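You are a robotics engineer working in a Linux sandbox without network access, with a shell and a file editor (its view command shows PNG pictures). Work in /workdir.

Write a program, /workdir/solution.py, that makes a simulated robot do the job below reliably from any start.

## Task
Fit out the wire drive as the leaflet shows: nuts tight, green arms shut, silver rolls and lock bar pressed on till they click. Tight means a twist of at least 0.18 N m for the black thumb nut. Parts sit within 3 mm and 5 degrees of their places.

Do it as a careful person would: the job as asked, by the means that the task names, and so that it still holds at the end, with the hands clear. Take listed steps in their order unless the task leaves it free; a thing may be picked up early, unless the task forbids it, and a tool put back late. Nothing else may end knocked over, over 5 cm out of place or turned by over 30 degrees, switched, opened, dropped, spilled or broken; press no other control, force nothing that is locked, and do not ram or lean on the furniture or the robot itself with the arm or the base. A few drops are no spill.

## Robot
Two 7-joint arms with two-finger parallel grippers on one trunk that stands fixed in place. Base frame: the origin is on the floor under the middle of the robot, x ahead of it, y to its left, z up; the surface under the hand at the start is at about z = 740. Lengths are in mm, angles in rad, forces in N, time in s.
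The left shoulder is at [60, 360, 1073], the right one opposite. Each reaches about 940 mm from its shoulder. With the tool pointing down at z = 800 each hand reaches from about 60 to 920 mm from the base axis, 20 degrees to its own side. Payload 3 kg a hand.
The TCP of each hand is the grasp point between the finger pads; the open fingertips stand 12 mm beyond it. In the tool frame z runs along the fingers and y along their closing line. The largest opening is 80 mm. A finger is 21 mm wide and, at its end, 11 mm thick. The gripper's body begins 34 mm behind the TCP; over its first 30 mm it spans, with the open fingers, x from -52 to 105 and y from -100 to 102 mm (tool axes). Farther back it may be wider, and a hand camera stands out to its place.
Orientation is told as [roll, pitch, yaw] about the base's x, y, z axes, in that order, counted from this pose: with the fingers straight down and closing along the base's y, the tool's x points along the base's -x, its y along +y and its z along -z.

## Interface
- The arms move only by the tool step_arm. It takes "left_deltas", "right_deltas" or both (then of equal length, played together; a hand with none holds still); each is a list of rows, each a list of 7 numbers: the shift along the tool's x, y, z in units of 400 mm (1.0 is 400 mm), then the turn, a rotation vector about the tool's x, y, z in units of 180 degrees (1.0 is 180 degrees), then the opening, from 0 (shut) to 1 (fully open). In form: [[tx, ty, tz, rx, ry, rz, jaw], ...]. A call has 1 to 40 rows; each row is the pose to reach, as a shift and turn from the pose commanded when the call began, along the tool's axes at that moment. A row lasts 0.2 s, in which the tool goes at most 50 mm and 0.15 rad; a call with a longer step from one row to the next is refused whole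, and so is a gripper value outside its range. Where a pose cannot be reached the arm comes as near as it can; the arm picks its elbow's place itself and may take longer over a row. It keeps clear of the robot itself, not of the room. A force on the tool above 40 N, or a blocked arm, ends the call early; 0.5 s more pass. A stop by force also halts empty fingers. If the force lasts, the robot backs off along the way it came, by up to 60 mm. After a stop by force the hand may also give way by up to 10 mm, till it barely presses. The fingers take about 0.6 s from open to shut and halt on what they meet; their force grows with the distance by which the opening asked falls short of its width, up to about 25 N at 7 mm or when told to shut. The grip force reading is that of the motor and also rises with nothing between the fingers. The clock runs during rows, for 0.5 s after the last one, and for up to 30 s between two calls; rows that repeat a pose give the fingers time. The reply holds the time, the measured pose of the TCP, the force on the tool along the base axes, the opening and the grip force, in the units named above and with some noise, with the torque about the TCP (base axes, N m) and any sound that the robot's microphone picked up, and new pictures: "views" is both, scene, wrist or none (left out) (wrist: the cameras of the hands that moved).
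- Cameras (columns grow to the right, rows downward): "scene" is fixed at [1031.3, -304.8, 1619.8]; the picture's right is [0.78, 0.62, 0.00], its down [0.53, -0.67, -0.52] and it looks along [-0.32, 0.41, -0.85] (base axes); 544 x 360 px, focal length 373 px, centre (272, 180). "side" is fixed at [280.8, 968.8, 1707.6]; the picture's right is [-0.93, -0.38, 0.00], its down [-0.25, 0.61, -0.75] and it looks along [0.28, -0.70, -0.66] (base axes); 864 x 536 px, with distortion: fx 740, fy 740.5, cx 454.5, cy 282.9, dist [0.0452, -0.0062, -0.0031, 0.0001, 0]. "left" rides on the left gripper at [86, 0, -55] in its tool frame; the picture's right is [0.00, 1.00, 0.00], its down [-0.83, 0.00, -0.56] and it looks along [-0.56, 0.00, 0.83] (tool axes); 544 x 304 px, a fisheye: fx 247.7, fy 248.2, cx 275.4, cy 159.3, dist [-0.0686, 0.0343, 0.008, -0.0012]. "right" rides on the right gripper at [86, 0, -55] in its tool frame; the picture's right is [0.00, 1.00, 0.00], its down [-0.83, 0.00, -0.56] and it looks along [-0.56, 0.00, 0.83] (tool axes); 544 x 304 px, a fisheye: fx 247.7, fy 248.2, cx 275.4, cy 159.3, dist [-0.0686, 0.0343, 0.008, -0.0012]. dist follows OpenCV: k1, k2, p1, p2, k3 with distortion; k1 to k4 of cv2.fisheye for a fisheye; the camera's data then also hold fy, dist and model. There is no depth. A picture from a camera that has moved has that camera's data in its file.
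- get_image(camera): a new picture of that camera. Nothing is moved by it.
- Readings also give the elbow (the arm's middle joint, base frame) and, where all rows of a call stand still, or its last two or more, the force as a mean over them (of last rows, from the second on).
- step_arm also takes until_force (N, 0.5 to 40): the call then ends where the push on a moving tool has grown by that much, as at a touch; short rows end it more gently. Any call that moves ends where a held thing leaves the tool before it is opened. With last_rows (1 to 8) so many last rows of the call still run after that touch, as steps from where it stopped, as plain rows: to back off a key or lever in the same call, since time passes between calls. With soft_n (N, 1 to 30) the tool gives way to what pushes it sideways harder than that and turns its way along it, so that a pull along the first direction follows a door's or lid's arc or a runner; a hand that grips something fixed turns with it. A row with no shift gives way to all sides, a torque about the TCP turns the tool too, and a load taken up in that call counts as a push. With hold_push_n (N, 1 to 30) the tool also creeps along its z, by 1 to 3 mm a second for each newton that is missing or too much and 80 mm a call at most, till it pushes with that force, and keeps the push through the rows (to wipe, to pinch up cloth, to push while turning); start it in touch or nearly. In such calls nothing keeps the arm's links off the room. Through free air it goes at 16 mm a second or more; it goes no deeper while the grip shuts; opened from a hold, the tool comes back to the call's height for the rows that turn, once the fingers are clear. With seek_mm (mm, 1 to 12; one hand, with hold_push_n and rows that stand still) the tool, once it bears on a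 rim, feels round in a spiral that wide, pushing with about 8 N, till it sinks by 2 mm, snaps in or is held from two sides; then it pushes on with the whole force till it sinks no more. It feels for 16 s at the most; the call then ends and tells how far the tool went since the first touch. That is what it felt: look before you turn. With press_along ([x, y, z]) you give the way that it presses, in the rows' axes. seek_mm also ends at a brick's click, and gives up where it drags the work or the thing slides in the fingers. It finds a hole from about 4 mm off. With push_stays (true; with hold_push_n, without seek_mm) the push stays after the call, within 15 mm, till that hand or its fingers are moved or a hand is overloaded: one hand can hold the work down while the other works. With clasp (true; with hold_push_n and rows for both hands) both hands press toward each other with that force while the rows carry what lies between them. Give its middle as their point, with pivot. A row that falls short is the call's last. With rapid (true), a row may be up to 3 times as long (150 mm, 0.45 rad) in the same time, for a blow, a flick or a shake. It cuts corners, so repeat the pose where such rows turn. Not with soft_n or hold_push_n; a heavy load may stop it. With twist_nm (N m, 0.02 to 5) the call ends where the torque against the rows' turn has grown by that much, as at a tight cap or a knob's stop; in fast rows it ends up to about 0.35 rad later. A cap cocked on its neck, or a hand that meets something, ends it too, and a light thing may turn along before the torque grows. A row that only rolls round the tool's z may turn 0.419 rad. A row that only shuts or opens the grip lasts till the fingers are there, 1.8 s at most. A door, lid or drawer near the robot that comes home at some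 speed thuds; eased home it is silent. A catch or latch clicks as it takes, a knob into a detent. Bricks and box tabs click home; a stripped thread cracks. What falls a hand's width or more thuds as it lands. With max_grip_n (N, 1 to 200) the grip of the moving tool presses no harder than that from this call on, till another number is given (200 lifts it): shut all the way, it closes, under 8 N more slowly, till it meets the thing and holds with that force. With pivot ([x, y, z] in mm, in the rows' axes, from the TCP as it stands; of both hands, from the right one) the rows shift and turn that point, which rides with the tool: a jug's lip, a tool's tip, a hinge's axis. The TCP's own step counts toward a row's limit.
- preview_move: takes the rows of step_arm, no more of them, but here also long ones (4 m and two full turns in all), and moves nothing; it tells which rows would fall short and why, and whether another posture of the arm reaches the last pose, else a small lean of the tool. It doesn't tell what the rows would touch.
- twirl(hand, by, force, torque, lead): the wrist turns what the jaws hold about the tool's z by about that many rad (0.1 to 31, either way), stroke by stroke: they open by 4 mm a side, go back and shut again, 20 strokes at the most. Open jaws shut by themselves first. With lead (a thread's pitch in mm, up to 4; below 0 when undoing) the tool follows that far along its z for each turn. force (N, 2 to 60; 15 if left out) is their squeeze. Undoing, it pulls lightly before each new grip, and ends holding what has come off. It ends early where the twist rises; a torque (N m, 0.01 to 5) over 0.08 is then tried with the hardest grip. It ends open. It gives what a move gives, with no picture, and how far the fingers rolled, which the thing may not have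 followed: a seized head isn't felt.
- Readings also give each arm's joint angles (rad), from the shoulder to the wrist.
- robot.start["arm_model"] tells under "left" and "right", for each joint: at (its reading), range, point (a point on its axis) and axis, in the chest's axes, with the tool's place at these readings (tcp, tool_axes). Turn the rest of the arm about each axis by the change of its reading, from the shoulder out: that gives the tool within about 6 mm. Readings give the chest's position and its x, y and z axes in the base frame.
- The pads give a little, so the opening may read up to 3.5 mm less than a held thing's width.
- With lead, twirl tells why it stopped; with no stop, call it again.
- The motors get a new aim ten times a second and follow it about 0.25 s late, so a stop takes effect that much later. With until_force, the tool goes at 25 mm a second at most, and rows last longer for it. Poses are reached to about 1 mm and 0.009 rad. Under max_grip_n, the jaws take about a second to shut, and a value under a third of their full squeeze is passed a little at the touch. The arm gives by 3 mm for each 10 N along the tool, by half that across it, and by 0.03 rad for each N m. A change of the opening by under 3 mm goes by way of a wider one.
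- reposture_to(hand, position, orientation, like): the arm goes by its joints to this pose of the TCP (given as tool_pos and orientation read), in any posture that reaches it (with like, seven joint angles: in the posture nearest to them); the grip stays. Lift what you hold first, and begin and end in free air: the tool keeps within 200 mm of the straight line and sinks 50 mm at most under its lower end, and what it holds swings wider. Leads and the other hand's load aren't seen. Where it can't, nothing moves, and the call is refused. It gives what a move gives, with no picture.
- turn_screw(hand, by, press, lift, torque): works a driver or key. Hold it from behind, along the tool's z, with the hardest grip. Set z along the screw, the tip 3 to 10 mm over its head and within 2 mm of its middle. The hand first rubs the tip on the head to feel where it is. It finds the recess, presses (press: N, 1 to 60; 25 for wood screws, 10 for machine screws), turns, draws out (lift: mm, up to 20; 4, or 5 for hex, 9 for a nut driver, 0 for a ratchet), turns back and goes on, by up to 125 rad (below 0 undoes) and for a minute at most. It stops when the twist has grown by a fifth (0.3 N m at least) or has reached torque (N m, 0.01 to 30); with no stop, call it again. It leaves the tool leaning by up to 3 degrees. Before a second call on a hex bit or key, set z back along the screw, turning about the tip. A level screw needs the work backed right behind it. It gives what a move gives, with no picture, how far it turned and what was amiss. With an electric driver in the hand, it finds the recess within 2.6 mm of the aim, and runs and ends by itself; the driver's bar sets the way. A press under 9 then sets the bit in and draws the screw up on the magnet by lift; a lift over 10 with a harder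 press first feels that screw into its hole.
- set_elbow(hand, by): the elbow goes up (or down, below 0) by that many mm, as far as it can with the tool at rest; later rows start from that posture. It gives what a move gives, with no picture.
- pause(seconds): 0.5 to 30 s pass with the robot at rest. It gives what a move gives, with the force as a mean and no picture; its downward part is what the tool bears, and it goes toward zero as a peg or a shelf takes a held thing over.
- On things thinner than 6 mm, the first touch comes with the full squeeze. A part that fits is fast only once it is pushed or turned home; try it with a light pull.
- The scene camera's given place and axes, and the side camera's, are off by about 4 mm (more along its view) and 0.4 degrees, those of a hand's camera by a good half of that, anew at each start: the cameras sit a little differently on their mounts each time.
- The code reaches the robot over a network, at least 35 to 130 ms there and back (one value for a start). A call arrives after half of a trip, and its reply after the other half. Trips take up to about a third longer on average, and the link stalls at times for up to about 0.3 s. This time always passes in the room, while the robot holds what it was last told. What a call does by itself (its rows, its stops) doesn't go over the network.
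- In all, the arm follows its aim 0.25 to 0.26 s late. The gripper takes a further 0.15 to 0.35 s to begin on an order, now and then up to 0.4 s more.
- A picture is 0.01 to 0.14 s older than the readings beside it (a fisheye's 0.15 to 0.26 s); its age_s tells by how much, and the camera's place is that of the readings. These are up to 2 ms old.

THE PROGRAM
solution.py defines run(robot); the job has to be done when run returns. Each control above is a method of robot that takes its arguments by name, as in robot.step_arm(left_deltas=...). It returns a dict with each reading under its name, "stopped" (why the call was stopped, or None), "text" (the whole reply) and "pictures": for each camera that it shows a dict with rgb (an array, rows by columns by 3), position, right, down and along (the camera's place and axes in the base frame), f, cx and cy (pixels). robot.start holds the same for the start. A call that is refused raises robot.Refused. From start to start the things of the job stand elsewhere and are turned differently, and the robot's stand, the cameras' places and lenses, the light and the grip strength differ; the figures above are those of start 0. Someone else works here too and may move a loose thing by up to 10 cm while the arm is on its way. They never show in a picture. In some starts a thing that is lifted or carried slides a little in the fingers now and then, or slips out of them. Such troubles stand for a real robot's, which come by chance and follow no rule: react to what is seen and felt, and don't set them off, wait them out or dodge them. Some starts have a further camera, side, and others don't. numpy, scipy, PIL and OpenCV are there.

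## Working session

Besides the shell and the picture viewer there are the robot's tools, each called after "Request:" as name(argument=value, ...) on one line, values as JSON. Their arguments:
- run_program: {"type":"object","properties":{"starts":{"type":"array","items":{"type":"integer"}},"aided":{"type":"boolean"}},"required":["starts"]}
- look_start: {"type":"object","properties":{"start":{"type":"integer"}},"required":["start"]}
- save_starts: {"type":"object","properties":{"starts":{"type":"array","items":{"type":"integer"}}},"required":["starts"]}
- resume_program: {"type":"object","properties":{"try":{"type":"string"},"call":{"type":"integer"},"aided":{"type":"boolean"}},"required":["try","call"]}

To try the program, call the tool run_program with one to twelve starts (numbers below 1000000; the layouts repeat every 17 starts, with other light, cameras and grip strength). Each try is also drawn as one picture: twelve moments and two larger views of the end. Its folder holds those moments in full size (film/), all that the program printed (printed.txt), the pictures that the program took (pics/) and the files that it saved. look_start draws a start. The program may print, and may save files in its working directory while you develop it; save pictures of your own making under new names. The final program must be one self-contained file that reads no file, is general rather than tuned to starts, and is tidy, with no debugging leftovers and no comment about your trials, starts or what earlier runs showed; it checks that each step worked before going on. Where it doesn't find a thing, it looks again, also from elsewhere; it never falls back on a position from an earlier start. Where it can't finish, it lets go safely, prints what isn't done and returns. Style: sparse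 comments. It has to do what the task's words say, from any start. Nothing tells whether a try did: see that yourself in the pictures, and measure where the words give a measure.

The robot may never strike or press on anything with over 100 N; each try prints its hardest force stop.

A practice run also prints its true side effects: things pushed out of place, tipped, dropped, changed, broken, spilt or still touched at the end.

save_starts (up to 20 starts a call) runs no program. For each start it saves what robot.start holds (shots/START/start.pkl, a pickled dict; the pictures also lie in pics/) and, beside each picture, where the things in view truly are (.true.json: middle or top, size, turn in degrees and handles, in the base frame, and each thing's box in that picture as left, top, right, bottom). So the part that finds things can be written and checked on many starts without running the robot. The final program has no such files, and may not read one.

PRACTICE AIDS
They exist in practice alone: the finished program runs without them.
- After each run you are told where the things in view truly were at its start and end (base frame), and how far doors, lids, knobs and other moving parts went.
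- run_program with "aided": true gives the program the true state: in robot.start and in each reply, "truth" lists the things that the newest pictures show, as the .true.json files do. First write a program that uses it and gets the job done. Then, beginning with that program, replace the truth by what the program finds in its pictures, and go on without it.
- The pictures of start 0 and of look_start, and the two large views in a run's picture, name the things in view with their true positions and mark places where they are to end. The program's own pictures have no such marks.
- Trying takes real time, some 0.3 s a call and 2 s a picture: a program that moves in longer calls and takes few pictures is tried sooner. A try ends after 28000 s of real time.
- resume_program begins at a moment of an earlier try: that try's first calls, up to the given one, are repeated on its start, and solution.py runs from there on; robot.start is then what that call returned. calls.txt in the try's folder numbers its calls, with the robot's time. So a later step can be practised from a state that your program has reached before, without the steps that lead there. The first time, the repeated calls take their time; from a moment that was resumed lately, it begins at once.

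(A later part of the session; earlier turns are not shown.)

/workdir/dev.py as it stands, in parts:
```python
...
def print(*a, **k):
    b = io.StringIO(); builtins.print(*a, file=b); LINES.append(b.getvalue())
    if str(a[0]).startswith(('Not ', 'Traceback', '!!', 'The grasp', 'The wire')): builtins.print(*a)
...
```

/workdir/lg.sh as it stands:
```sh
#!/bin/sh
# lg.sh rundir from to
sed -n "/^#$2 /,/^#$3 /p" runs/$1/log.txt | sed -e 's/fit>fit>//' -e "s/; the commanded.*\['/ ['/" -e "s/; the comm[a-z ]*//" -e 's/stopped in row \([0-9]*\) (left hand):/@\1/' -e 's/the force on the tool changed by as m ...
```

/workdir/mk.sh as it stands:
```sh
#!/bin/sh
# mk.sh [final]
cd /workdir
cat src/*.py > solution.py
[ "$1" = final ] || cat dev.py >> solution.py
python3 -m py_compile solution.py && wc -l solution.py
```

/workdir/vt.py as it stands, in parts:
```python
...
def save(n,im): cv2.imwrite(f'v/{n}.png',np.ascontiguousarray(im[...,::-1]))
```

Request:
run_program(starts=[330,331,332,333,334,335,336,337,338,339,340,341])

```text
start 330: the program ran to its end; ended at 900 s after 204 calls; force stops 0; side effects: none; picture: runs/043_start330/film.png
truly, at the start (base frame, mm): gold drive roll middle [678.0, 222.0, 746.0], turned -71.0 degrees; gold drive roll middle [589.0, 282.0, 746.0], turned -71.0 degrees; blue wire guide middle [719.0, 400.0, 757.0], turned -76.0 degrees; yellow wire guide middle [822.0, 298.0, 757.0], turned -117.0 degrees; white wire guide middle [747.0, 248.0, 757.0], turned -83.0 degrees; black thumb nut middle [799.0, 230.0, 752.0], turned -90.0 degrees; silver pressure roll middle [597.0, -152.0, 746.0], turned -60.0 degrees; black thumb nut middle [792.0, 364.0, 752.0], turned -122.0 degrees; silver pressure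 roll middle [687.0, -237.0, 746.0], turned -85.0 degrees; red lock bar middle [907.0, -193.0, 748.0], turned -118.0 degrees; right pressure arm middle [789.0, -12.0, 787.0], turned to 45.0 degrees (shut 0.0, open 45.0)
truly, at the end (base frame, mm): gold drive roll middle [695.0, 15.0, 792.0], turned -101.0 degrees; gold drive roll middle [694.0, 86.0, 792.0], turned -111.0 degrees; blue wire guide middle [715.0, 128.0, 797.0], turned -90.0 degrees; yellow wire guide middle [715.0, 50.0, 797.0], turned -90.0 degrees; white wire guide middle [715.0, -28.0, 797.0], turned -90.0 degrees; black thumb nut middle [694.0, 14.0, 810.0], turned -158.0 degrees; silver pressure roll middle [736.0, 86.0, 792.0], turned -11.0 degrees; black thumb nut middle [694.0, 86.0, 810.0], turned 174.0 degrees; silver pressure roll middle [736.0, 14.0, 792.0], turned -35.0 degrees; red lock bar middle [779.0, 50.0, 812.0], turned -90.0 degrees
truly, parts that move: right pressure arm turns from 0 (shut) to 45 (open) degrees: 45 at the start, -0 to 45 on the way, 0 at the end; left pressure arm turns from 0 (shut) to 45 (open) degrees: 45 at the start, -0 to 45 on the way, 0 at the end
The left thumb nut is tight: 0.42 N m
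The right thumb nut is tight: 0.31 N m
The wire drive is fitted out

start 331: the program ran to its end; ended at 919 s after 194 calls; force stops 0; side effects: none; picture: runs/043_start331/film.png
truly, at the start (base frame, mm): gold drive roll middle [659.0, 261.0, 746.0], turned -65.0 degrees; gold drive roll middle [680.0, 333.0, 746.0], turned -96.0 degrees; blue wire guide middle [853.0, 382.0, 757.0], turned -101.0 degrees; yellow wire guide middle [790.0, 369.0, 757.0], turned -123.0 degrees; white wire guide middle [830.0, 233.0, 757.0], turned -93.0 degrees; black thumb nut middle [764.0, 222.0, 752.0], turned -102.0 degrees; silver pressure roll middle [589.0, -116.0, 746.0], turned -100.0 degrees; black thumb nut middle [744.0, 294.0, 752.0], turned -78.0 degrees; silver pressure roll middle [671.0, -192.0, 746.0], turned -129.0 degrees; red lock bar middle [814.0, -181.0, 748.0], turned -90.0 degrees; right pressure arm middle [789.0, -12.0, 787.0], turned to 45.0 degrees (shut 0.0, open 45.0); left pressure arm middle [789.0, 112.0, 787.0], turned to 45.0 degrees (shut 0.0, open 45.0)
truly, at the end (base frame, mm): gold drive roll middle [695.0, 14.0, 792.0], turned -104.0 degrees; gold drive roll middle [695.0, 86.0, 792.0], turned -135.0 degrees; blue wire guide middle [715.0, 128.0, 797.0], turned -90.0 degrees; yellow wire guide middle [715.0, 50.0, 797.0], turned -90.0 degrees; white wire guide middle [715.0, -28.0, 797.0], turned -90.0 degrees; black thumb nut middle [695.0, 14.0, 810.0], turned -168.0 degrees; silver pressure roll middle [736.0, 86.0, 792.0], turned -80.0 degrees; black thumb nut middle [695.0, 86.0, 810.0], turned -144.0 degrees; silver pressure roll middle [736.0, 14.0, 792.0], turned -69.0 degrees; red lock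 bar middle [779.0, 50.0, 812.0], turned -90.0 degrees
truly, parts that move: right pressure arm turns from 0 (shut) to 45 (open) degrees: 45 at the start, -0 to 45 on the way, 0.1 at the end; left pressure arm turns from 0 (shut) to 45 (open) degrees: 45 at the start, -0 to 45 on the way, 0.4 at the end
The left thumb nut is tight: 0.44 N m
The right thumb nut is tight: 0.37 N m
The wire drive is fitted out

start 332: the program ran to its end; ended at 901 s after 202 calls; force stops 0; side effects: none; picture: runs/043_start332/film.png
truly, at the start (base frame, mm): gold drive roll middle [617.0, 179.0, 746.0], turned -91.0 degrees; gold drive roll middle [703.0, 376.0, 746.0], turned -78.0 degrees; blue wire guide middle [794.0, 360.0, 757.0], turned -90.0 degrees; yellow wire guide middle [784.0, 241.0, 757.0], turned -100.0 degrees; white wire guide middle [861.0, 286.0, 757.0], turned -85.0 degrees; black thumb nut middle [817.0, 185.0, 752.0], turned -72.0 degrees; silver pressure roll middle [688.0, -129.0, 746.0], turned -80.0 degrees; black thumb nut middle [674.0, 295.0, 752.0], turned -115.0 degrees; silver pressure roll middle [633.0, -246.0, 746.0], turned -111.0 degrees; red lock bar middle [883.0, -206.0, 748.0], turned -56.0 degrees; right pressure arm middle [789.0, -12.0, 787.0], turned to 45.0 degrees (shut 0.0, open 45.0); left pressure arm middle [789.0, 112.0, 787.0], turned to 45.0 degrees (shut 0.0, open 45.0)
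truly, at the end (base frame, mm): gold drive roll middle [694.0, 14.0, 792.0], turned -130.0 degrees; gold drive roll middle [694.0, 86.0, 792.0], turned -118.0 degrees; blue wire guide middle [715.0, 128.0, 797.0], turned -90.0 degrees; yellow wire guide middle [715.0, 50.0, 797.0], turned -90.0 degrees; white wire guide middle [715.0, -28.0, 797.0], turned -90.0 degrees; black thumb nut middle [694.0, 14.0, 810.0], turned -94.0 degrees; silver pressure roll middle [736.0, 86.0, 792.0], turned -140.0 degrees; black thumb nut middle [694.0, 86.0, 810.0], turned 179.0 degrees; silver pressure roll middle [736.0, 14.0, 792.0], turned -30.0 degrees; red lock bar middle [779.0, 50.0, 812.0], turned -90.0 degrees
truly, parts that move: right pressure arm turns from 0 (shut) to 45 (open) degrees: 45 at the start, -0 to 45 on the way, 0.3 at the end; left pressure arm turns from 0 (shut) to 45 (open) degrees: 45 at the start, -0 to 45 on the way, 0.2 at the end
The left thumb nut is tight: 0.45 N m
The right thumb nut is tight: 0.45 N m
The grasp of a silver roll failed
The wire drive is fitted out

start 333: the program ran to its end; ended at 875 s after 206 calls; force stops 0; side effects: none; picture: runs/043_start333/film.png
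truly, at the start (base frame, mm): gold drive roll middle [703.0, 258.0, 746.0], turned -112.0 degrees; gold drive roll middle [670.0, 341.0, 746.0], turned -106.0 degrees; blue wire guide middle [813.0, 400.0, 757.0], turned -121.0 degrees; yellow wire guide middle [734.0, 332.0, 757.0], turned -98.0 degrees; white wire guide middle [849.0, 279.0, 757.0], turned -96.0 degrees; black thumb nut middle [803.0, 263.0, 752.0], turned -92.0 degrees; silver pressure roll middle [622.0, -128.0, 746.0], turned -60.0 degrees; black thumb nut middle [803.0, 347.0, 752.0], turned -69.0 degrees; silver pressure roll middle [661.0, -279.0, 746.0], turned -111.0 degrees; red lock bar middle [898.0, -193.0, 748.0], turned -80.0 degrees; right pressure arm middle [789.0, -12.0, 787.0], turned to 45.0 degrees (shut 0.0, open 45.0)
truly, at the end (base frame, mm): gold drive roll middle [694.0, 86.0, 792.0], turned -153.0 degrees; gold drive roll middle [694.0, 14.0, 792.0], turned -145.0 degrees; blue wire guide middle [715.0, 128.0, 797.0], turned -90.0 degrees; yellow wire guide middle [715.0, 50.0, 797.0], turned -90.0 degrees; white wire guide middle [715.0, -28.0, 797.0], turned -90.0 degrees; black thumb nut middle [695.0, 14.0, 810.0], turned -174.0 degrees; silver pressure roll middle [736.0, 86.0, 792.0], turned 11.0 degrees; black thumb nut middle [694.0, 86.0, 810.0], turned -130.0 degrees; silver pressure roll middle [736.0, 14.0, 792.0], turned -61.0 degrees; red lock bar middle [779.0, 50.0, 812.0], turned -90.0 degrees
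truly, parts that move: right pressure arm turns from 0 (shut) to 45 (open) degrees: 45 at the start, -0 to 45 on the way, 0.4 at the end; left pressure arm turns from 0 (shut) to 45 (open) degrees: 45 at the start, -0 to 45 on the way, 0.6 at the end
The left thumb nut is tight: 0.45 N m
The right thumb nut is tight: 0.45 N m
The wire drive is fitted out

start 334: the program ran to its end; ended at 827 s after 191 calls; force stops 0; side effects: none; picture: runs/043_start334/film.png
truly, at the start (base frame, mm): gold drive roll middle [594.0, 221.0, 746.0], turned -53.0 degrees; gold drive roll middle [646.0, 376.0, 746.0], turned -57.0 degrees; blue wire guide middle [724.0, 355.0, 757.0], turned -56.0 degrees; yellow wire guide middle [775.0, 234.0, 757.0], turned -57.0 degrees; white wire guide middle [768.0, 301.0, 757.0], turned -88.0 degrees; black thumb nut middle [674.0, 265.0, 752.0], turned -56.0 degrees; silver pressure roll middle [652.0, -146.0, 746.0], turned -100.0 degrees; black thumb nut middle [837.0, 198.0, 752.0], turned -63.0 degrees; silver pressure roll middle [651.0, -229.0, 746.0], turned -120.0 degrees; red lock bar middle [790.0, -231.0, 748.0], turned -93.0 degrees; right pressure arm middle [789.0, -12.0, 787.0], turned to 45.0 degrees (shut 0.0, open 45.0); left pressure arm middle [789.0, 112.0, 787.0], turned to 45.0 degrees (shut 0.0, open 45.0)
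truly, at the end (base frame, mm): gold drive roll middle [695.0, 86.0, 792.0], turned -92.0 degrees; gold drive roll middle [695.0, 14.0, 792.0], turned -98.0 degrees; blue wire guide middle [715.0, 128.0, 797.0], turned -90.0 degrees; yellow wire guide middle [715.0, 50.0, 797.0], turned -90.0 degrees; white wire guide middle [715.0, -28.0, 797.0], turned -90.0 degrees; black thumb nut middle [695.0, 86.0, 810.0], turned -120.0 degrees; silver pressure roll middle [736.0, 86.0, 792.0], turned -50.0 degrees; black thumb nut middle [694.0, 14.0, 810.0], turned -86.0 degrees; silver pressure roll middle [736.0, 14.0, 792.0], turned -70.0 degrees; red lock bar middle [779.0, 50.0, 812.0], turned -90.0 degrees
truly, parts that move: right pressure arm turns from 0 (shut) to 45 (open) degrees: 45 at the start, -0 to 45 on the way, 0.6 at the end; left pressure arm turns from 0 (shut) to 45 (open) degrees: 45 at the start, -0 to 45 on the way, 0.7 at the end
The left thumb nut is tight: 0.37 N m
The right thumb nut is tight: 0.36 N m
The wire drive is fitted out

start 335: the program ran to its end; ended at 806 s after 179 calls; force stops 0; side effects: none; picture: runs/043_start335/film.png
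truly, at the start (base frame, mm): gold drive roll middle [638.0, 239.0, 746.0], turned -122.0 degrees; gold drive roll middle [612.0, 307.0, 746.0], turned -83.0 degrees; blue wire guide middle [820.0, 389.0, 757.0], turned -98.0 degrees; yellow wire guide middle [767.0, 315.0, 757.0], turned -80.0 degrees; white wire guide middle [801.0, 267.0, 757.0], turned -117.0 degrees; black thumb nut middle [739.0, 271.0, 752.0], turned -85.0 degrees; silver pressure roll middle [615.0, -164.0, 746.0], turned -75.0 degrees; black thumb nut middle [714.0, 356.0, 752.0], turned -78.0 degrees; silver pressure roll middle [716.0, -233.0, 746.0], turned -115.0 degrees; red lock bar middle [832.0, -196.0, 748.0], turned -88.0 degrees; right pressure arm middle [789.0, -12.0, 787.0], turned to 45.0 degrees (shut 0.0, open 45.0); left pressure arm middle [789.0, 112.0, 787.0], turned to 45.0 degrees (shut 0.0, open 45.0)
truly, at the end (base frame, mm): gold drive roll middle [694.0, 86.0, 792.0], turned -162.0 degrees; gold drive roll middle [695.0, 14.0, 792.0], turned -122.0 degrees; blue wire guide middle [715.0, 128.0, 797.0], turned -90.0 degrees; yellow wire guide middle [715.0, 50.0, 797.0], turned -90.0 degrees; white wire guide middle [715.0, -28.0, 797.0], turned -90.0 degrees; black thumb nut middle [694.0, 14.0, 810.0], turned -126.0 degrees; silver pressure roll middle [736.0, 86.0, 792.0], turned -24.0 degrees; black thumb nut middle [695.0, 86.0, 810.0], turned -143.0 degrees; silver pressure roll middle [736.0, 14.0, 792.0], turned -64.0 degrees; red lock bar middle [779.0, 50.0, 812.0], turned -90.0 degrees
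truly, parts that move: right pressure arm turns from 0 (shut) to 45 (open) degrees: 45 at the start, -0 to 45 on the way, 0.4 at the end; left pressure arm turns from 0 (shut) to 45 (open) degrees: 45 at the start, -0 to 45 on the way, 0.4 at the end
The left thumb nut is tight: 0.45 N m
The right thumb nut is tight: 0.45 N m
The wire drive is fitted out

start 336: the program ran to its end; ended at 1158 s after 277 calls; force stops 0; side effects: none; picture: runs/043_start336/film.png
truly, at the start (base frame, mm): gold drive roll middle [634.0, 219.0, 746.0], turned -76.0 degrees; gold drive roll middle [583.0, 350.0, 746.0], turned -95.0 degrees; blue wire guide middle [775.0, 308.0, 757.0], turned -124.0 degrees; yellow wire guide middle [939.0, 241.0, 757.0], turned -98.0 degrees; white wire guide middle [806.0, 202.0, 757.0], turned -76.0 degrees; black thumb nut middle [753.0, 255.0, 752.0], turned -75.0 degrees; silver pressure roll middle [639.0, -141.0, 746.0], turned -104.0 degrees; black thumb nut middle [812.0, 377.0, 752.0], turned -80.0 degrees; silver pressure roll middle [601.0, -245.0, 746.0], turned -115.0 degrees; red lock bar middle [782.0, -169.0, 748.0], turned -123.0 degrees; right pressure arm middle [789.0, -12.0, 787.0], turned to 45.0 degrees (shut 0.0, open 45.0); leaflet middle [977.0, -23.0, 873.0], turned -92.0 degrees; left pressure arm middle [789.0, 112.0, 787.0], turned to 45.0 degrees (shut 0.0, open 45.0)
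truly, at the end (base frame, mm): gold drive roll middle [695.0, 86.0, 792.0], turned -116.0 degrees; gold drive roll middle [694.0, 14.0, 792.0], turned -140.0 degrees; blue wire guide middle [715.0, 128.0, 797.0], turned -90.0 degrees; yellow wire guide middle [715.0, 50.0, 797.0], turned -90.0 degrees; white wire guide middle [715.0, -28.0, 797.0], turned -90.0 degrees; black thumb nut middle [694.0, 86.0, 810.0], turned -140.0 degrees; silver pressure roll middle [736.0, 86.0, 792.0], turned -38.0 degrees; black thumb nut middle [695.0, 14.0, 810.0], turned -142.0 degrees; silver pressure roll middle [736.0, 14.0, 792.0], turned -57.0 degrees; red lock bar middle [779.0, 50.0, 812.0], turned -90.0 degrees
truly, parts that move: right pressure arm turns from 0 (shut) to 45 (open) degrees: 45 at the start, -0 to 45 on the way, 0.6 at the end; left pressure arm turns from 0 (shut) to 45 (open) degrees: 45 at the start, -0 to 45 on the way, 0.6 at the end
The left thumb nut is tight: 0.36 N m
The right thumb nut is tight: 0.45 N m
The grasp of a yellow guide failed
The right silver roll slipped out of the fingers
The grasp of a lock bar failed
The wire drive is fitted out

start 337: the program ran to its end; ended at 975 s after 227 calls; force stops 0; side effects: none; picture: runs/043_start337/film.png
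truly, at the start (base frame, mm): gold drive roll middle [649.0, 187.0, 746.0], turned -111.0 degrees; gold drive roll middle [705.0, 348.0, 746.0], turned -67.0 degrees; blue wire guide middle [827.0, 383.0, 757.0], turned -90.0 degrees; yellow wire guide middle [847.0, 204.0, 757.0], turned -62.0 degrees; white wire guide middle [828.0, 263.0, 757.0], turned -51.0 degrees; black thumb nut middle [760.0, 267.0, 752.0], turned -99.0 degrees; silver pressure roll middle [608.0, -69.0, 746.0], turned -103.0 degrees; black thumb nut middle [683.0, 260.0, 752.0], turned -92.0 degrees; silver pressure roll middle [727.0, -188.0, 746.0], turned -85.0 degrees; red lock bar middle [793.0, -132.0, 748.0], turned -106.0 degrees
truly, at the end (base frame, mm): gold drive roll middle [694.0, 14.0, 792.0], turned -150.0 degrees; gold drive roll middle [695.0, 86.0, 792.0], turned -107.0 degrees; blue wire guide middle [715.0, 128.0, 797.0], turned -90.0 degrees; yellow wire guide middle [715.0, 50.0, 797.0], turned -90.0 degrees; white wire guide middle [715.0, -28.0, 797.0], turned -90.0 degrees; black thumb nut middle [695.0, 14.0, 810.0], turned -161.0 degrees; silver pressure roll middle [736.0, 86.0, 792.0], turned -96.0 degrees; black thumb nut middle [694.0, 86.0, 810.0], turned -153.0 degrees; silver pressure roll middle [736.0, 14.0, 792.0], turned -26.0 degrees; red lock bar middle [779.0, 50.0, 812.0], turned -90.0 degrees
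truly, parts that move: left pressure arm turns from 0 (shut) to 45 (open) degrees: 45 at the start, -0 to 45 on the way, 0.5 at the end; right pressure arm turns from 0 (shut) to 45 (open) degrees: 45 at the start, -0 to 45 on the way, 0.1 at the end
The left thumb nut is tight: 0.45 N m
The right thumb nut is tight: 0.45 N m
The yellow guide slipped out of the fingers
The wire drive is fitted out

start 338: the program ran to its end; ended at 829 s after 182 calls; force stops 0; side effects: none; picture: runs/043_start338/film.png
truly, at the start (base frame, mm): gold drive roll middle [677.0, 241.0, 746.0], turned -120.0 degrees; gold drive roll middle [689.0, 310.0, 746.0], turned -66.0 degrees; blue wire guide middle [860.0, 417.0, 757.0], turned -118.0 degrees; yellow wire guide middle [814.0, 284.0, 757.0], turned -109.0 degrees; white wire guide middle [774.0, 267.0, 757.0], turned -83.0 degrees; black thumb nut middle [736.0, 234.0, 752.0], turned -87.0 degrees; silver pressure roll middle [668.0, -131.0, 746.0], turned -103.0 degrees; black thumb nut middle [770.0, 318.0, 752.0], turned -101.0 degrees; silver pressure roll middle [693.0, -275.0, 746.0], turned -71.0 degrees; red lock bar middle [767.0, -148.0, 748.0], turned -102.0 degrees; right pressure arm middle [789.0, -12.0, 787.0], turned to 45.0 degrees (shut 0.0, open 45.0); left pressure arm middle [789.0, 112.0, 787.0], turned to 45.0 degrees (shut 0.0, open 45.0)
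truly, at the end (base frame, mm): gold drive roll middle [695.0, 86.0, 792.0], turned -163.0 degrees; gold drive roll middle [695.0, 14.0, 792.0], turned -106.0 degrees; blue wire guide middle [715.0, 128.0, 797.0], turned -90.0 degrees; yellow wire guide middle [715.0, 50.0, 797.0], turned -90.0 degrees; white wire guide middle [715.0, -28.0, 797.0], turned -90.0 degrees; black thumb nut middle [694.0, 86.0, 810.0], turned -109.0 degrees; silver pressure roll middle [736.0, 86.0, 792.0], turned -33.0 degrees; black thumb nut middle [694.0, 14.0, 810.0], turned -162.0 degrees; silver pressure roll middle [736.0, 14.0, 792.0], turned -21.0 degrees; red lock bar middle [779.0, 50.0, 812.0], turned -90.0 degrees
truly, parts that move: right pressure arm turns from 0 (shut) to 45 (open) degrees: 45 at the start, -0 to 45 on the way, 0.4 at the end; left pressure arm turns from 0 (shut) to 45 (open) degrees: 45 at the start, -0 to 45 on the way, 0.6 at the end
The left thumb nut is tight: 0.45 N m
The right thumb nut is tight: 0.45 N m
The wire drive is fitted out

start 339: the program ran to its end; ended at 800 s after 184 calls; force stops 0; side effects: none; picture: runs/043_start339/film.png
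truly, at the start (base frame, mm): gold drive roll middle [622.0, 239.0, 746.0], turned -56.0 degrees; gold drive roll middle [695.0, 325.0, 746.0], turned -74.0 degrees; blue wire guide middle [750.0, 371.0, 757.0], turned -90.0 degrees; yellow wire guide middle [944.0, 286.0, 757.0], turned -59.0 degrees; white wire guide middle [781.0, 228.0, 757.0], turned -109.0 degrees; black thumb nut middle [735.0, 250.0, 752.0], turned -96.0 degrees; silver pressure roll middle [662.0, -154.0, 746.0], turned -97.0 degrees; black thumb nut middle [794.0, 351.0, 752.0], turned -118.0 degrees; silver pressure roll middle [598.0, -155.0, 746.0], turned -68.0 degrees; red lock bar middle [831.0, -168.0, 748.0], turned -71.0 degrees; right pressure arm middle [789.0, -12.0, 787.0], turned to 45.0 degrees (shut 0.0, open 45.0)
truly, at the end (base frame, mm): gold drive roll middle [695.0, 14.0, 792.0], turned -97.0 degrees; gold drive roll middle [695.0, 86.0, 792.0], turned -114.0 degrees; blue wire guide middle [715.0, 128.0, 797.0], turned -90.0 degrees; yellow wire guide middle [715.0, 50.0, 797.0], turned -90.0 degrees; white wire guide middle [715.0, -28.0, 797.0], turned -90.0 degrees; black thumb nut middle [694.0, 86.0, 810.0], turned -158.0 degrees; silver pressure roll middle [736.0, 86.0, 792.0], turned -47.0 degrees; black thumb nut middle [695.0, 14.0, 810.0], turned -180.0 degrees; silver pressure roll middle [736.0, 14.0, 792.0], turned -18.0 degrees; red lock bar middle [779.0, 50.0, 812.0], turned -90.0 degrees
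truly, parts that move: right pressure arm turns from 0 (shut) to 45 (open) degrees: 45 at the start, -0 to 45 on the way, 0.1 at the end; left pressure arm turns from 0 (shut) to 45 (open) degrees: 45 at the start, -0 to 45 on the way, 0.4 at the end
The left thumb nut is tight: 0.45 N m
The right thumb nut is tight: 0.45 N m
The wire drive is fitted out

start 340: the program ran to its end; ended at 1032 s after 244 calls; force stops 0; side effects: none; picture: runs/043_start340/film.png
truly, at the start (base frame, mm): gold drive roll middle [670.0, 233.0, 746.0], turned -106.0 degrees; gold drive roll middle [651.0, 325.0, 746.0], turned -126.0 degrees; blue wire guide middle [817.0, 384.0, 757.0], turned -59.0 degrees; yellow wire guide middle [809.0, 328.0, 757.0], turned -64.0 degrees; white wire guide middle [745.0, 261.0, 757.0], turned -56.0 degrees; black thumb nut middle [633.0, 138.0, 752.0], turned -82.0 degrees; silver pressure roll middle [604.0, -101.0, 746.0], turned -110.0 degrees; black thumb nut middle [898.0, 238.0, 752.0], turned -95.0 degrees; silver pressure roll middle [640.0, -203.0, 746.0], turned -99.0 degrees; red lock bar middle [821.0, -116.0, 748.0], turned -112.0 degrees; right pressure arm middle [789.0, -12.0, 787.0], turned to 45.0 degrees (shut 0.0, open 45.0); left pressure arm middle [789.0, 112.0, 787.0], turned to 45.0 degrees (shut 0.0, open 45.0)
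truly, at the end (base frame, mm): gold drive roll middle [695.0, 86.0, 792.0], turned -146.0 degrees; gold drive roll middle [695.0, 14.0, 792.0], turned -166.0 degrees; blue wire guide middle [715.0, 128.0, 797.0], turned -90.0 degrees; yellow wire guide middle [715.0, 50.0, 797.0], turned -90.0 degrees; white wire guide middle [715.0, -28.0, 797.0], turned -90.0 degrees; black thumb nut middle [695.0, 86.0, 810.0], turned -145.0 degrees; silver pressure roll middle [736.0, 86.0, 792.0], turned -100.0 degrees; black thumb nut middle [694.0, 14.0, 810.0], turned 97.0 degrees; silver pressure roll middle [736.0, 14.0, 792.0], turned -51.0 degrees; red lock bar middle [779.0, 50.0, 812.0], turned -90.0 degrees
truly, parts that move: right pressure arm turns from 0 (shut) to 45 (open) degrees: 45 at the start, -0 to 45 on the way, 0.7 at the end; left pressure arm turns from 0 (shut) to 45 (open) degrees: 45 at the start, -0 to 45 on the way, 0.2 at the end
The left thumb nut is tight: 0.33 N m
The right thumb nut is tight: 0.26 N m
The wire drive is fitted out

start 341: the program ran to its end; ended at 1547 s after 371 calls; force stops 0; side effects: none; picture: runs/043_start341/film.png
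truly, at the start (base frame, mm): gold drive roll middle [704.0, 237.0, 746.0], turned -71.0 degrees; gold drive roll middle [761.0, 390.0, 746.0], turned -109.0 degrees; blue wire guide middle [821.0, 396.0, 757.0], turned -90.0 degrees; yellow wire guide middle [769.0, 263.0, 757.0], turned -75.0 degrees; white wire guide middle [825.0, 296.0, 757.0], turned -88.0 degrees; black thumb nut middle [841.0, 194.0, 752.0], turned -119.0 degrees; silver pressure roll middle [606.0, -136.0, 746.0], turned -96.0 degrees; black thumb nut middle [770.0, 326.0, 752.0], turned -105.0 degrees; silver pressure roll middle [726.0, -290.0, 746.0], turned -95.0 degrees; red lock bar middle [820.0, -126.0, 748.0], turned -56.0 degrees; right pressure arm middle [789.0, -12.0, 787.0], turned to 45.0 degrees (shut 0.0, open 45.0); left pressure arm middle [789.0, 112.0, 787.0], turned to 45.0 degrees (shut 0.0, open 45.0)
truly, at the end (base frame, mm): gold drive roll middle [695.0, 14.0, 792.0], turned -101.0 degrees; gold drive roll middle [695.0, 86.0, 792.0], turned -152.0 degrees; blue wire guide middle [715.0, 128.0, 797.0], turned -90.0 degrees; yellow wire guide middle [715.0, 50.0, 797.0], turned -90.0 degrees; white wire guide middle [715.0, -28.0, 797.0], turned -90.0 degrees; black thumb nut middle [694.0, 14.0, 810.0], turned -155.0 degrees; silver pressure roll middle [735.0, 86.0, 792.0], turned -35.0 degrees; black thumb nut middle [694.0, 86.0, 810.0], turned -170.0 degrees; silver pressure roll middle [735.0, 14.0, 792.0], turned -44.0 degrees; red lock bar middle [779.0, 50.0, 812.0], turned -90.0 degrees
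truly, parts that move: right pressure arm turns from 0 (shut) to 45 (open) degrees: 45 at the start, -0 to 45 on the way, -0 at the end; left pressure arm turns from 0 (shut) to 45 (open) degrees: 45 at the start, -0 to 45 on the way, -0 at the end
The grasp of a gold roll failed
The left thumb nut is tight: 0.32 N m
The right thumb nut is tight: 0.32 N m
The white guide slipped out of the fingers
The wire drive is fitted out
```

```bash
cd /workdir && cat > t38.py <<'E'
import glob,json,sys,numpy as np
for run in sys.argv[1:]:
    out=[]
    for f in sorted(glob.glob(f'runs/{run}/pics/*.json')):
        n=f.split('/')[-1]
        if 'left' in n or 'right' in n:
            p=json.load(open(f));R=np.array([p['right'],p['down'],p['along']]).T
            M=np.array([[0,1,0],[-.83,0,-.558],[-.558,0,.83]]).T
            T=R@M.T;tcp=np.array(p['position'])-T@[86,0,-55]
            out.append('%s %d,%d,%d'%(n[:5].replace('_',''),*tcp)+('' if T[2,2]<-.98 else '/'))
    print(run,' | '.join(out[12:]))
E
python3 t38.py 043_start332 043_start341 | cut -c1-1500; python3 t38.py 043_start336 | cut -c560-2300; grep -n "yellow" runs/042_start319/log.txt | head -5 | cut -c1-150; ./lg.sh 042_start319 111 126 200 | grep -v "SAW\|LOAD"
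```

```text
043_start332 021r 761,-151,938 | 024l 704,376,817 | 028l 703,376,753 | 030l 695,87,838 | 036l 694,85,837 | 038l 618,180,817 | 042l 617,179,752 | 043l 695,13,837 | 049l 695,14,836 | 051l 676,294,821 | 052l 673,295,823 | 056l 673,296,759 | 057l 695,88,851 | 075l 695,87,858 | 076l 816,184,824 | 080l 816,185,758 | 081l 695,13,849 | 098l 696,14,858 | 100l 792,359,832 | 103l 794,361,766 | 104l 716,128,830 | 114l 714,130,845 | 115l 857,285,831 | 118l 861,286,766 | 123l 821,314,807 | 124l 821,314,832 | 127l 821,316,768 | 128l 715,-28,831 | 133l 715,-28,847 | 135l 784,240,831 | 138l 784,241,766 | 139l 714,49,827 | 144l 715,49,845 | 145l 751,49,888 | 152l 750,50,887 | 158l 750,50,888 | 161l 690,-125,817 | 164l 690,-126,752 | 165l 739,87,825 | 170l 739,86,835 | 171l 751,50,888 | 173r 635,-242,818 | 177r 636,-242,755 | 181r 611,-165,794 | 183l 608,-170,818 | 186l 609,-170,752 | 191r 609,-167,818 | 192r 608,-168,818 | 193r 608,-167,818 | 194r 607,-167,818 | 196r 608,-168,817 | 200l 625,-121,753 | 203l 738,14,826 | 208l 739,14,834 | 209l 750,50,889 | 212r 858,-181,825/ | 217r 869,-185,761 | 221r 640,-135,803 | 224l 656,-153,819 | 227l 656,-153,752 | 228l 779,51,844 | 233l 779,50,853
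043_start341 023r 631,-149,940 | 024r 760,-149,939 | 027l 758,388,821 | 031l 760,388,755 | 035l 761,388,819 | 037l 761,387,820 | 038l 760,387,818 | 040l 761,387,818 | 043l 761,389,818 | 047l 783,441,754 | 049l 695,84,840 | 056l 693,84,837 | 057l 701,236,816 | 058l 704,234,819 | 062l 703,235,755 | 063l 696,12,841 | 069l 694,12,839 | 070l 770,325,824 | 074l 769,326,760 | 075l 692,86,852 | 119l 694,84,859 | 120l 836,189,824 | 123l 840,191,760 | 127l 803,209,801 | 128l 805,209,825 | 132l 805,209,760 | 133l 693,13,851 | 174l 694,12,860 | 175l 821,393,833 | 178l 819,395,769 | 179l 713,127,830 | 187l 714,127,848 | 188l 825,294,834 | 191l 825,295,768 | 195l 820,299,812 | 196l 819,299,833 | 199l 818,298,768 | 200l 715,-25,844 | 204l 821,298,899 | 205l 755,63,855 | 206l 756,63,855 | 207l 756,63,854 | 208l 755,63,855 | 210l 756,65,855 | 211l 819,298,900 | 212l 799,235,900 | 214l 799,234,899 | 215l 779,169,899 | 216l 778,169,900 | 217l 758,104,901 | 218l 688,119,856 | 219l 687,120,856 | 220l 685,119,856 | 221l 686,120,854 | 223l 686,121,854 | 224l 756,104,899 | 226l 544,101,815 | 227l 545,100,815 | 228l 544,100,815 | 229l 542,101,815 | 231l 544,101,814 | 232l 738,40,900 | 233l 796,140,855 | 234l 799,141,855 | 235l 797,140,854 | 236l 797,141,854 | 239l 797,141,855 | 240l 776,75,854 | 241l 775,74,855 | 242l 774,74,854 | 243l 774,75,855 | 245l 775,74,854 | 246l 737,39,900 | 248l 716,-24,899 | 250r 768,-59,857 | 251r 768,-57,856 | 252r 768,-58,856 | 253r 768,-57,856 | 255r 768,-59,855 | 257l
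l 823,256,816 | 151l 823,256,817 | 152l 824,256,814 | 153l 822,256,814 | 154l 822,257,813 | 157l 823,258,813 | 166l 934,244,776/ | 175l 820,270,816/ | 176l 823,268,814 | 177l 823,267,813 | 178l 824,269,814 | 179l 824,268,814 | 182l 824,269,815 | 186l 824,267,768 | 188l 715,50,830 | 193l 714,49,846 | 195l 751,50,888 | 201l 750,48,888 | 207l 750,49,888 | 209l 641,-141,818 | 212l 640,-142,754 | 213l 738,87,827 | 218l 738,86,836 | 219l 750,49,889 | 222r 603,-241,818 | 226r 602,-243,754 | 230r 595,-179,795 | 233l 597,-185,817 | 236l 597,-182,754 | 237l 666,-86,845 | 241r 593,-182,900 | 242r 593,-180,819 | 243r 594,-180,819 | 244r 592,-180,818 | 246r 592,-181,819 | 248r 594,-181,818 | 250l 751,49,890 | 252r 595,-181,817 | 253r 593,-180,819 | 254r 592,-180,818 | 255r 593,-181,819 | 258r 593,-181,819 | 262l 597,-184,753 | 264l 740,14,826 | 271l 742,14,836 | 272l 750,49,890 | 276r 779,-171,819 | 279r 782,-168,756 | 282r 782,-169,841 | 283r 782,-168,841 | 284r 781,-168,841 | 285r 782,-170,842 | 287r 782,-170,842 | 291r 713,-152,754 | 296r 640,-134,794 | 297r 641,-136,842 | 298r 640,-134,842 | 299r 639,-134,842 | 300r 639,-136,841 | 302r 639,-136,840 | 307l 639,-135,753 | 309l 778,49,848 | 314l 780,50,853
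21:   SAW blue [775.2 308.2] s0.97 e[0.2 0.2] -2d | yellow [939.4 240.1] s0.95 e[ 0.4 -0.9] -1d | thumb [753.6 255.2] s0.93 e[0.6 0.2] | white [806. 2
115:   SAW yellow [938.6 239.4] s0.96 e[-0.4 -1.6] 3d | blue [774.1 307.4] s0.90 e[-0.9 -0.6] 0d
130:   SAW yellow [939.1 240.2] s0.89 e[ 0.1 -0.8] -3d | white [805.9 201.7] s0.83 e[-0.1 -0.3] -1d
145:== FIT yellow guide
156:   SAW yellow [939.  240.2] s0.95 e[-0.  -0.8] 2d
#111 618 l fetch>pick>go  p[938.6, 239.6, 793.2] o[0.0, 1.096, 2.51] j41.1 F[0.1, -0.5, 0.2] E1037  
#112 620 l fetch>pick>move {until_force: 6} p[938.7, 240.2, 771.7] o[0.0, 1.096, 2.51] j41.1 F[0.2, -0.2, -0.1] E1009  
#113 621 l fetch>pick>set_jaw>stay {views: wrist} p[938.8, 240.1, 772.0] o[0.0, 1.096, 2.51] j25.2 F[-1.2, -0.1, -0.3] E1009  
#114 623 l fetch>set_down>set_down>go>travel>rise>move  p[938.9, 239.0, 782.4] o[-0.001, 1.096, 2.51] j25.2 F[1.2, -0.3, 0.5] E1023  
#115 624 l fetch>set_down>set_down>go>travel>lift_elbow {by: 250} p[938.9, 239.1, 782.5] o[0.0, 1.096, 2.51] j25.2 F[-0.5, -0.9, -1.1] E1023  [left hand out of reach, approached as far as the arm can:
#116 625 l fetch>set_down>set_down>go  p[820.2, 270.2, 816.1] o[0.002, 1.105, 2.108] j25.2 F[0.2, -0.1, -0.7] E1181  
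#117 626 l fetch>set_down>set_down>go>travel>lift_elbow {by: 250} p[820.4, 270.0, 816.1] o[0.002, 1.105, 2.108] j25.2 F[-0.3, 0.2, -0.3] E1185  [left hand out of reach, approached as far as the arm ca
#118 628 l fetch>set_down>set_down>go  p[819.4, 270.1, 785.6] o[-0.005, 1.098, 2.107] j25.2 F[-0.4, 0.1, 0.1] E1168  
#119 630 l fetch>set_down>set_down>move {until_force: 3} p[818.8, 270.3, 772.2] o[-0.003, 1.098, 2.108] j25.2 F[1.0, -0.1, 0.3] E1155 @9 touch
#120 631 l fetch>set_down>set_down>release>set_jaw>stay  p[819.5, 271.1, 772.0] o[-0.003, 1.098, 2.108] j35.5 F[0.2, -0.8, -0.4] E1156  
#121 634 l fetch>set_down>set_down>release>rise>move {views: wrist} p[819.0, 271.2, 812.1] o[-0.003, 1.098, 2.108] j35.5 F[-0.1, -0.5, 0.8] E1184  
   SET 121 l yellow 818 270 t0
#122 640 l fetch>confirm>look_from>go  p[795.7, 273.1, 817.7] o[-0.001, 0.0, 0.813] j26.2 F[-0.4, -0.9, 1.6] E1178  
#123 645 l fetch>confirm>look_from>go  p[795.6, 273.2, 831.4] o[-0.004, -0.004, -2.014] j26.2 F[1.0, -0.2, -0.1] E1206  
#124 648 l fetch>confirm>look_from>go {views: wrist} p[819.9, 270.3, 834.5] o[-0.002, 0.003, -2.597] j26.2 F[0.5, 0.0, 0.7] E1179  
#125 650 l fetch>pick>go  p[818.7, 271.2, 794.0] o[-0.004, 0.0, -2.154] j26.2 F[0.3, 0.8, 0.4] E1159  
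#126 652 l fetch>pick>move {until_force: 6} p[819.2, 272.1, 768.2] o[-0.004, 0.0, -2.155] j26.2 F[-0.3, -0.2, -1.2] E1137  
```

```bash
cd /workdir && cat > sh2.py <<'E'
import glob,sys,json,numpy as np
from PIL import Image, ImageDraw
ims=[]
for a in sys.argv[1:]:
    run,ns=a.split(':')
    for n in ns.split(','):
        f=glob.glob(f'runs/{run}/pics/{int(n):03d}_*.png')[0]
        im=Image.open(f).convert('RGB').resize((340,190));ImageDraw.Draw(im).text((3,3),run[-3:]+' '+n,fill='yellow');ims.append(np.array(im))
ims+=[ims[0]*0]*(-len(ims)%4)
Image.fromarray(np.vstack([np.hstack(ims[k:k+4]) for k in range(0,len(ims),4)])).save('v/a.png')
E
python3 t38.py 043_start336 | cut -c380-600; python3 t38.py 041_start319 | cut -c380-640; python3 sh2.py 043_start332:183,186,191,200 043_start341:27,31,35,47 043_start336:276,279,282,291
```

```text
768 | 113l 714,127,830 | 119l 714,128,850 | 120l 806,201,832 | 123l 806,202,767 | 124l 714,-29,829 | 129l 714,-29,845 | 136l 791,272,841 | 137l 791,272,841 | 139l 824,257,889 | 150l 823,256,816 | 151l 823,256,817 | 152l 8
,831 | 115l 713,125,846 | 116l 805,200,831 | 119l 805,200,767 | 120l 714,-30,831 | 126l 714,-29,846 | 133l 907,265,811/ | 144l 822,255,812 | 145l 823,255,813 | 146l 821,256,813 | 147l 822,256,814 | 149l 822,256,814 | 157l 937,240,772/ | 168l 818,270,815/ | 169l
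```

View /workdir/v/a.png

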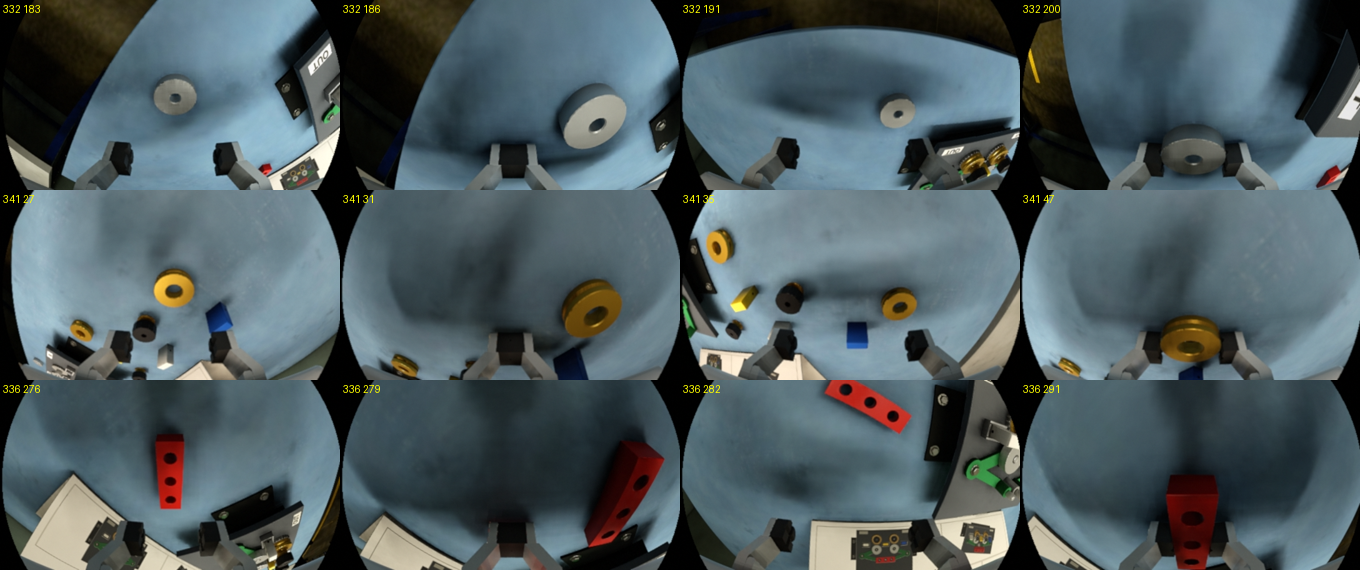

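```bash
cd /workdir && ./mk.sh
```

```text
1854 solution.py
```

Request:
run_program(starts=[336,302,353], aided=true)

```text
start 336: the program ran to its end; ended at 975 s after 236 calls; force stops 0; side effects: none; picture: runs/044_start336/film.png
truly, at the start (base frame, mm): gold drive roll middle [634.0, 219.0, 746.0], turned -76.0 degrees; gold drive roll middle [583.0, 350.0, 746.0], turned -95.0 degrees; blue wire guide middle [775.0, 308.0, 757.0], turned -124.0 degrees; yellow wire guide middle [939.0, 241.0, 757.0], turned -98.0 degrees; white wire guide middle [806.0, 202.0, 757.0], turned -76.0 degrees; black thumb nut middle [753.0, 255.0, 752.0], turned -75.0 degrees; silver pressure roll middle [639.0, -141.0, 746.0], turned -104.0 degrees; black thumb nut middle [812.0, 377.0, 752.0], turned -80.0 degrees; silver pressure roll middle [601.0, -245.0, 746.0], turned -115.0 degrees; red lock bar middle [782.0, -169.0, 748.0], turned -123.0 degrees; right pressure arm middle [789.0, -12.0, 787.0], turned to 45.0 degrees (shut 0.0, open 45.0); leaflet middle [977.0, -23.0, 873.0], turned -92.0 degrees; left pressure arm middle [789.0, 112.0, 787.0], turned to 45.0 degrees (shut 0.0, open 45.0)
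truly, at the end (base frame, mm): gold drive roll middle [695.0, 86.0, 792.0], turned -116.0 degrees; gold drive roll middle [695.0, 14.0, 792.0], turned -135.0 degrees; blue wire guide middle [715.0, 128.0, 797.0], turned -90.0 degrees; yellow wire guide middle [715.0, 50.0, 797.0], turned -90.0 degrees; white wire guide middle [715.0, -28.0, 797.0], turned -90.0 degrees; black thumb nut middle [694.0, 86.0, 810.0], turned -139.0 degrees; silver pressure roll middle [736.0, 86.0, 792.0], turned -44.0 degrees; black thumb nut middle [695.0, 14.0, 810.0], turned -144.0 degrees; silver pressure roll middle [735.0, 14.0, 792.0], turned -65.0 degrees; red lock bar middle [779.0, 50.0, 812.0], turned -90.0 degrees
truly, parts that move: right pressure arm turns from 0 (shut) to 45 (open) degrees: 45 at the start, -0 to 45 on the way, -0 at the end; left pressure arm turns from 0 (shut) to 45 (open) degrees: 45 at the start, -0 to 45 on the way, 0.3 at the end
The grasp of a yellow guide failed
!! SET 145 l yellow 826 266 t0
!! SLID 157 yellow wire guide off(tool) [ 0.  -0.2  3.3] tilt 0
The wire drive is fitted out
cpu 115 wall 691 pics 77

start 302: the program ran to its end; ended at 962 s after 225 calls; force stops 0; side effects: none; picture: runs/044_start302/film.png
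truly, at the start (base frame, mm): gold drive roll middle [634.0, 219.0, 746.0], turned -76.0 degrees; gold drive roll middle [583.0, 350.0, 746.0], turned -95.0 degrees; blue wire guide middle [775.0, 308.0, 757.0], turned -124.0 degrees; yellow wire guide middle [939.0, 241.0, 757.0], turned -98.0 degrees; white wire guide middle [806.0, 202.0, 757.0], turned -76.0 degrees; black thumb nut middle [753.0, 255.0, 752.0], turned -75.0 degrees; silver pressure roll middle [639.0, -141.0, 746.0], turned -104.0 degrees; black thumb nut middle [812.0, 377.0, 752.0], turned -80.0 degrees; silver pressure roll middle [601.0, -245.0, 746.0], turned -115.0 degrees; red lock bar middle [782.0, -169.0, 748.0], turned -123.0 degrees
truly, at the end (base frame, mm): gold drive roll middle [694.0, 14.0, 792.0], turned -116.0 degrees; gold drive roll middle [695.0, 86.0, 792.0], turned -135.0 degrees; blue wire guide middle [715.0, 128.0, 797.0], turned -90.0 degrees; yellow wire guide middle [715.0, 50.0, 797.0], turned -90.0 degrees; white wire guide middle [715.0, -28.0, 797.0], turned -90.0 degrees; black thumb nut middle [695.0, 86.0, 810.0], turned -141.0 degrees; silver pressure roll middle [736.0, 86.0, 792.0], turned -44.0 degrees; black thumb nut middle [695.0, 14.0, 810.0], turned -143.0 degrees; silver pressure roll middle [736.0, 14.0, 792.0], turned -65.0 degrees; red lock bar middle [779.0, 50.0, 812.0], turned -90.0 degrees
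truly, parts that move: left pressure arm turns from 0 (shut) to 45 (open) degrees: 45 at the start, -0 to 45 on the way, 0.4 at the end; right pressure arm turns from 0 (shut) to 45 (open) degrees: 45 at the start, -0 to 45 on the way, 0.1 at the end
The grasp of a yellow guide failed
!! SET 139 l yellow 828 267 t0
The wire drive is fitted out
cpu 113 wall 677 pics 77

start 353: the program ran to its end; ended at 1090 s after 249 calls; force stops 3, the hardest at 52 N; side effects: none; picture: runs/044_start353/film.png
truly, at the start (base frame, mm): gold drive roll middle [634.0, 219.0, 746.0], turned -76.0 degrees; gold drive roll middle [583.0, 350.0, 746.0], turned -95.0 degrees; blue wire guide middle [775.0, 308.0, 757.0], turned -124.0 degrees; yellow wire guide middle [939.0, 241.0, 757.0], turned -98.0 degrees; white wire guide middle [806.0, 202.0, 757.0], turned -76.0 degrees; black thumb nut middle [753.0, 255.0, 752.0], turned -75.0 degrees; silver pressure roll middle [639.0, -141.0, 746.0], turned -104.0 degrees; black thumb nut middle [812.0, 377.0, 752.0], turned -80.0 degrees; silver pressure roll middle [601.0, -245.0, 746.0], turned -115.0 degrees; red lock bar middle [782.0, -169.0, 748.0], turned -123.0 degrees; right pressure arm middle [789.0, -12.0, 787.0], turned to 45.0 degrees (shut 0.0, open 45.0); left pressure arm middle [789.0, 112.0, 787.0], turned to 45.0 degrees (shut 0.0, open 45.0)
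truly, at the end (base frame, mm): gold drive roll middle [695.0, 86.0, 792.0], turned -122.0 degrees; gold drive roll middle [695.0, 14.0, 792.0], turned -135.0 degrees; blue wire guide middle [715.0, 128.0, 797.0], turned -90.0 degrees; yellow wire guide middle [715.0, 50.0, 797.0], turned -90.0 degrees; white wire guide middle [715.0, -28.0, 797.0], turned -90.0 degrees; black thumb nut middle [695.0, 86.0, 810.0], turned -136.0 degrees; silver pressure roll middle [750.0, 6.0, 798.0], turned -105.0 degrees; black thumb nut middle [695.0, 14.0, 810.0], turned -144.0 degrees; silver pressure roll middle [601.0, -245.0, 746.0], turned -115.0 degrees; red lock bar middle [782.0, -169.0, 748.0], turned -123.0 degrees
truly, parts that move: right pressure arm turns from 0 (shut) to 45 (open) degrees: 45 at the start, -0 to 45 on the way, 0.2 at the end; left pressure arm turns from 0 (shut) to 45 (open) degrees: 45 at the start, -0 to 45 on the way, -0 at the end
!! EVENT 20 fit>fit>insert>insert>go>travel>move [638. 206. 835.] stopped in row 7 (left hand): the held thing left the tool; the comman [('gold drive roll', [634.0, 218.0, 746.0], -82.0, 0), ('gold drive roll', [583.0, 350.0, 746.0], -95.0, 0)]
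The grasp of a yellow guide failed
!! SET 161 l yellow 823 267 t0
!! EVENT 196 fit>fit>insert>insert>go>travel>move [739.  85. 844.] stopped in row 18 (left hand): the held thing left the tool; the comma [('silver pressure roll', [750.0, 6.0, 798.0], -104.0, 138), ('silver pressure roll', [601.0, -245.0, 746.0], -115.0, 0)]
Not done: left silver roll, right silver roll, lock bar, arms shut; an arm would not shut
cpu 148 wall 755 pics 89
```

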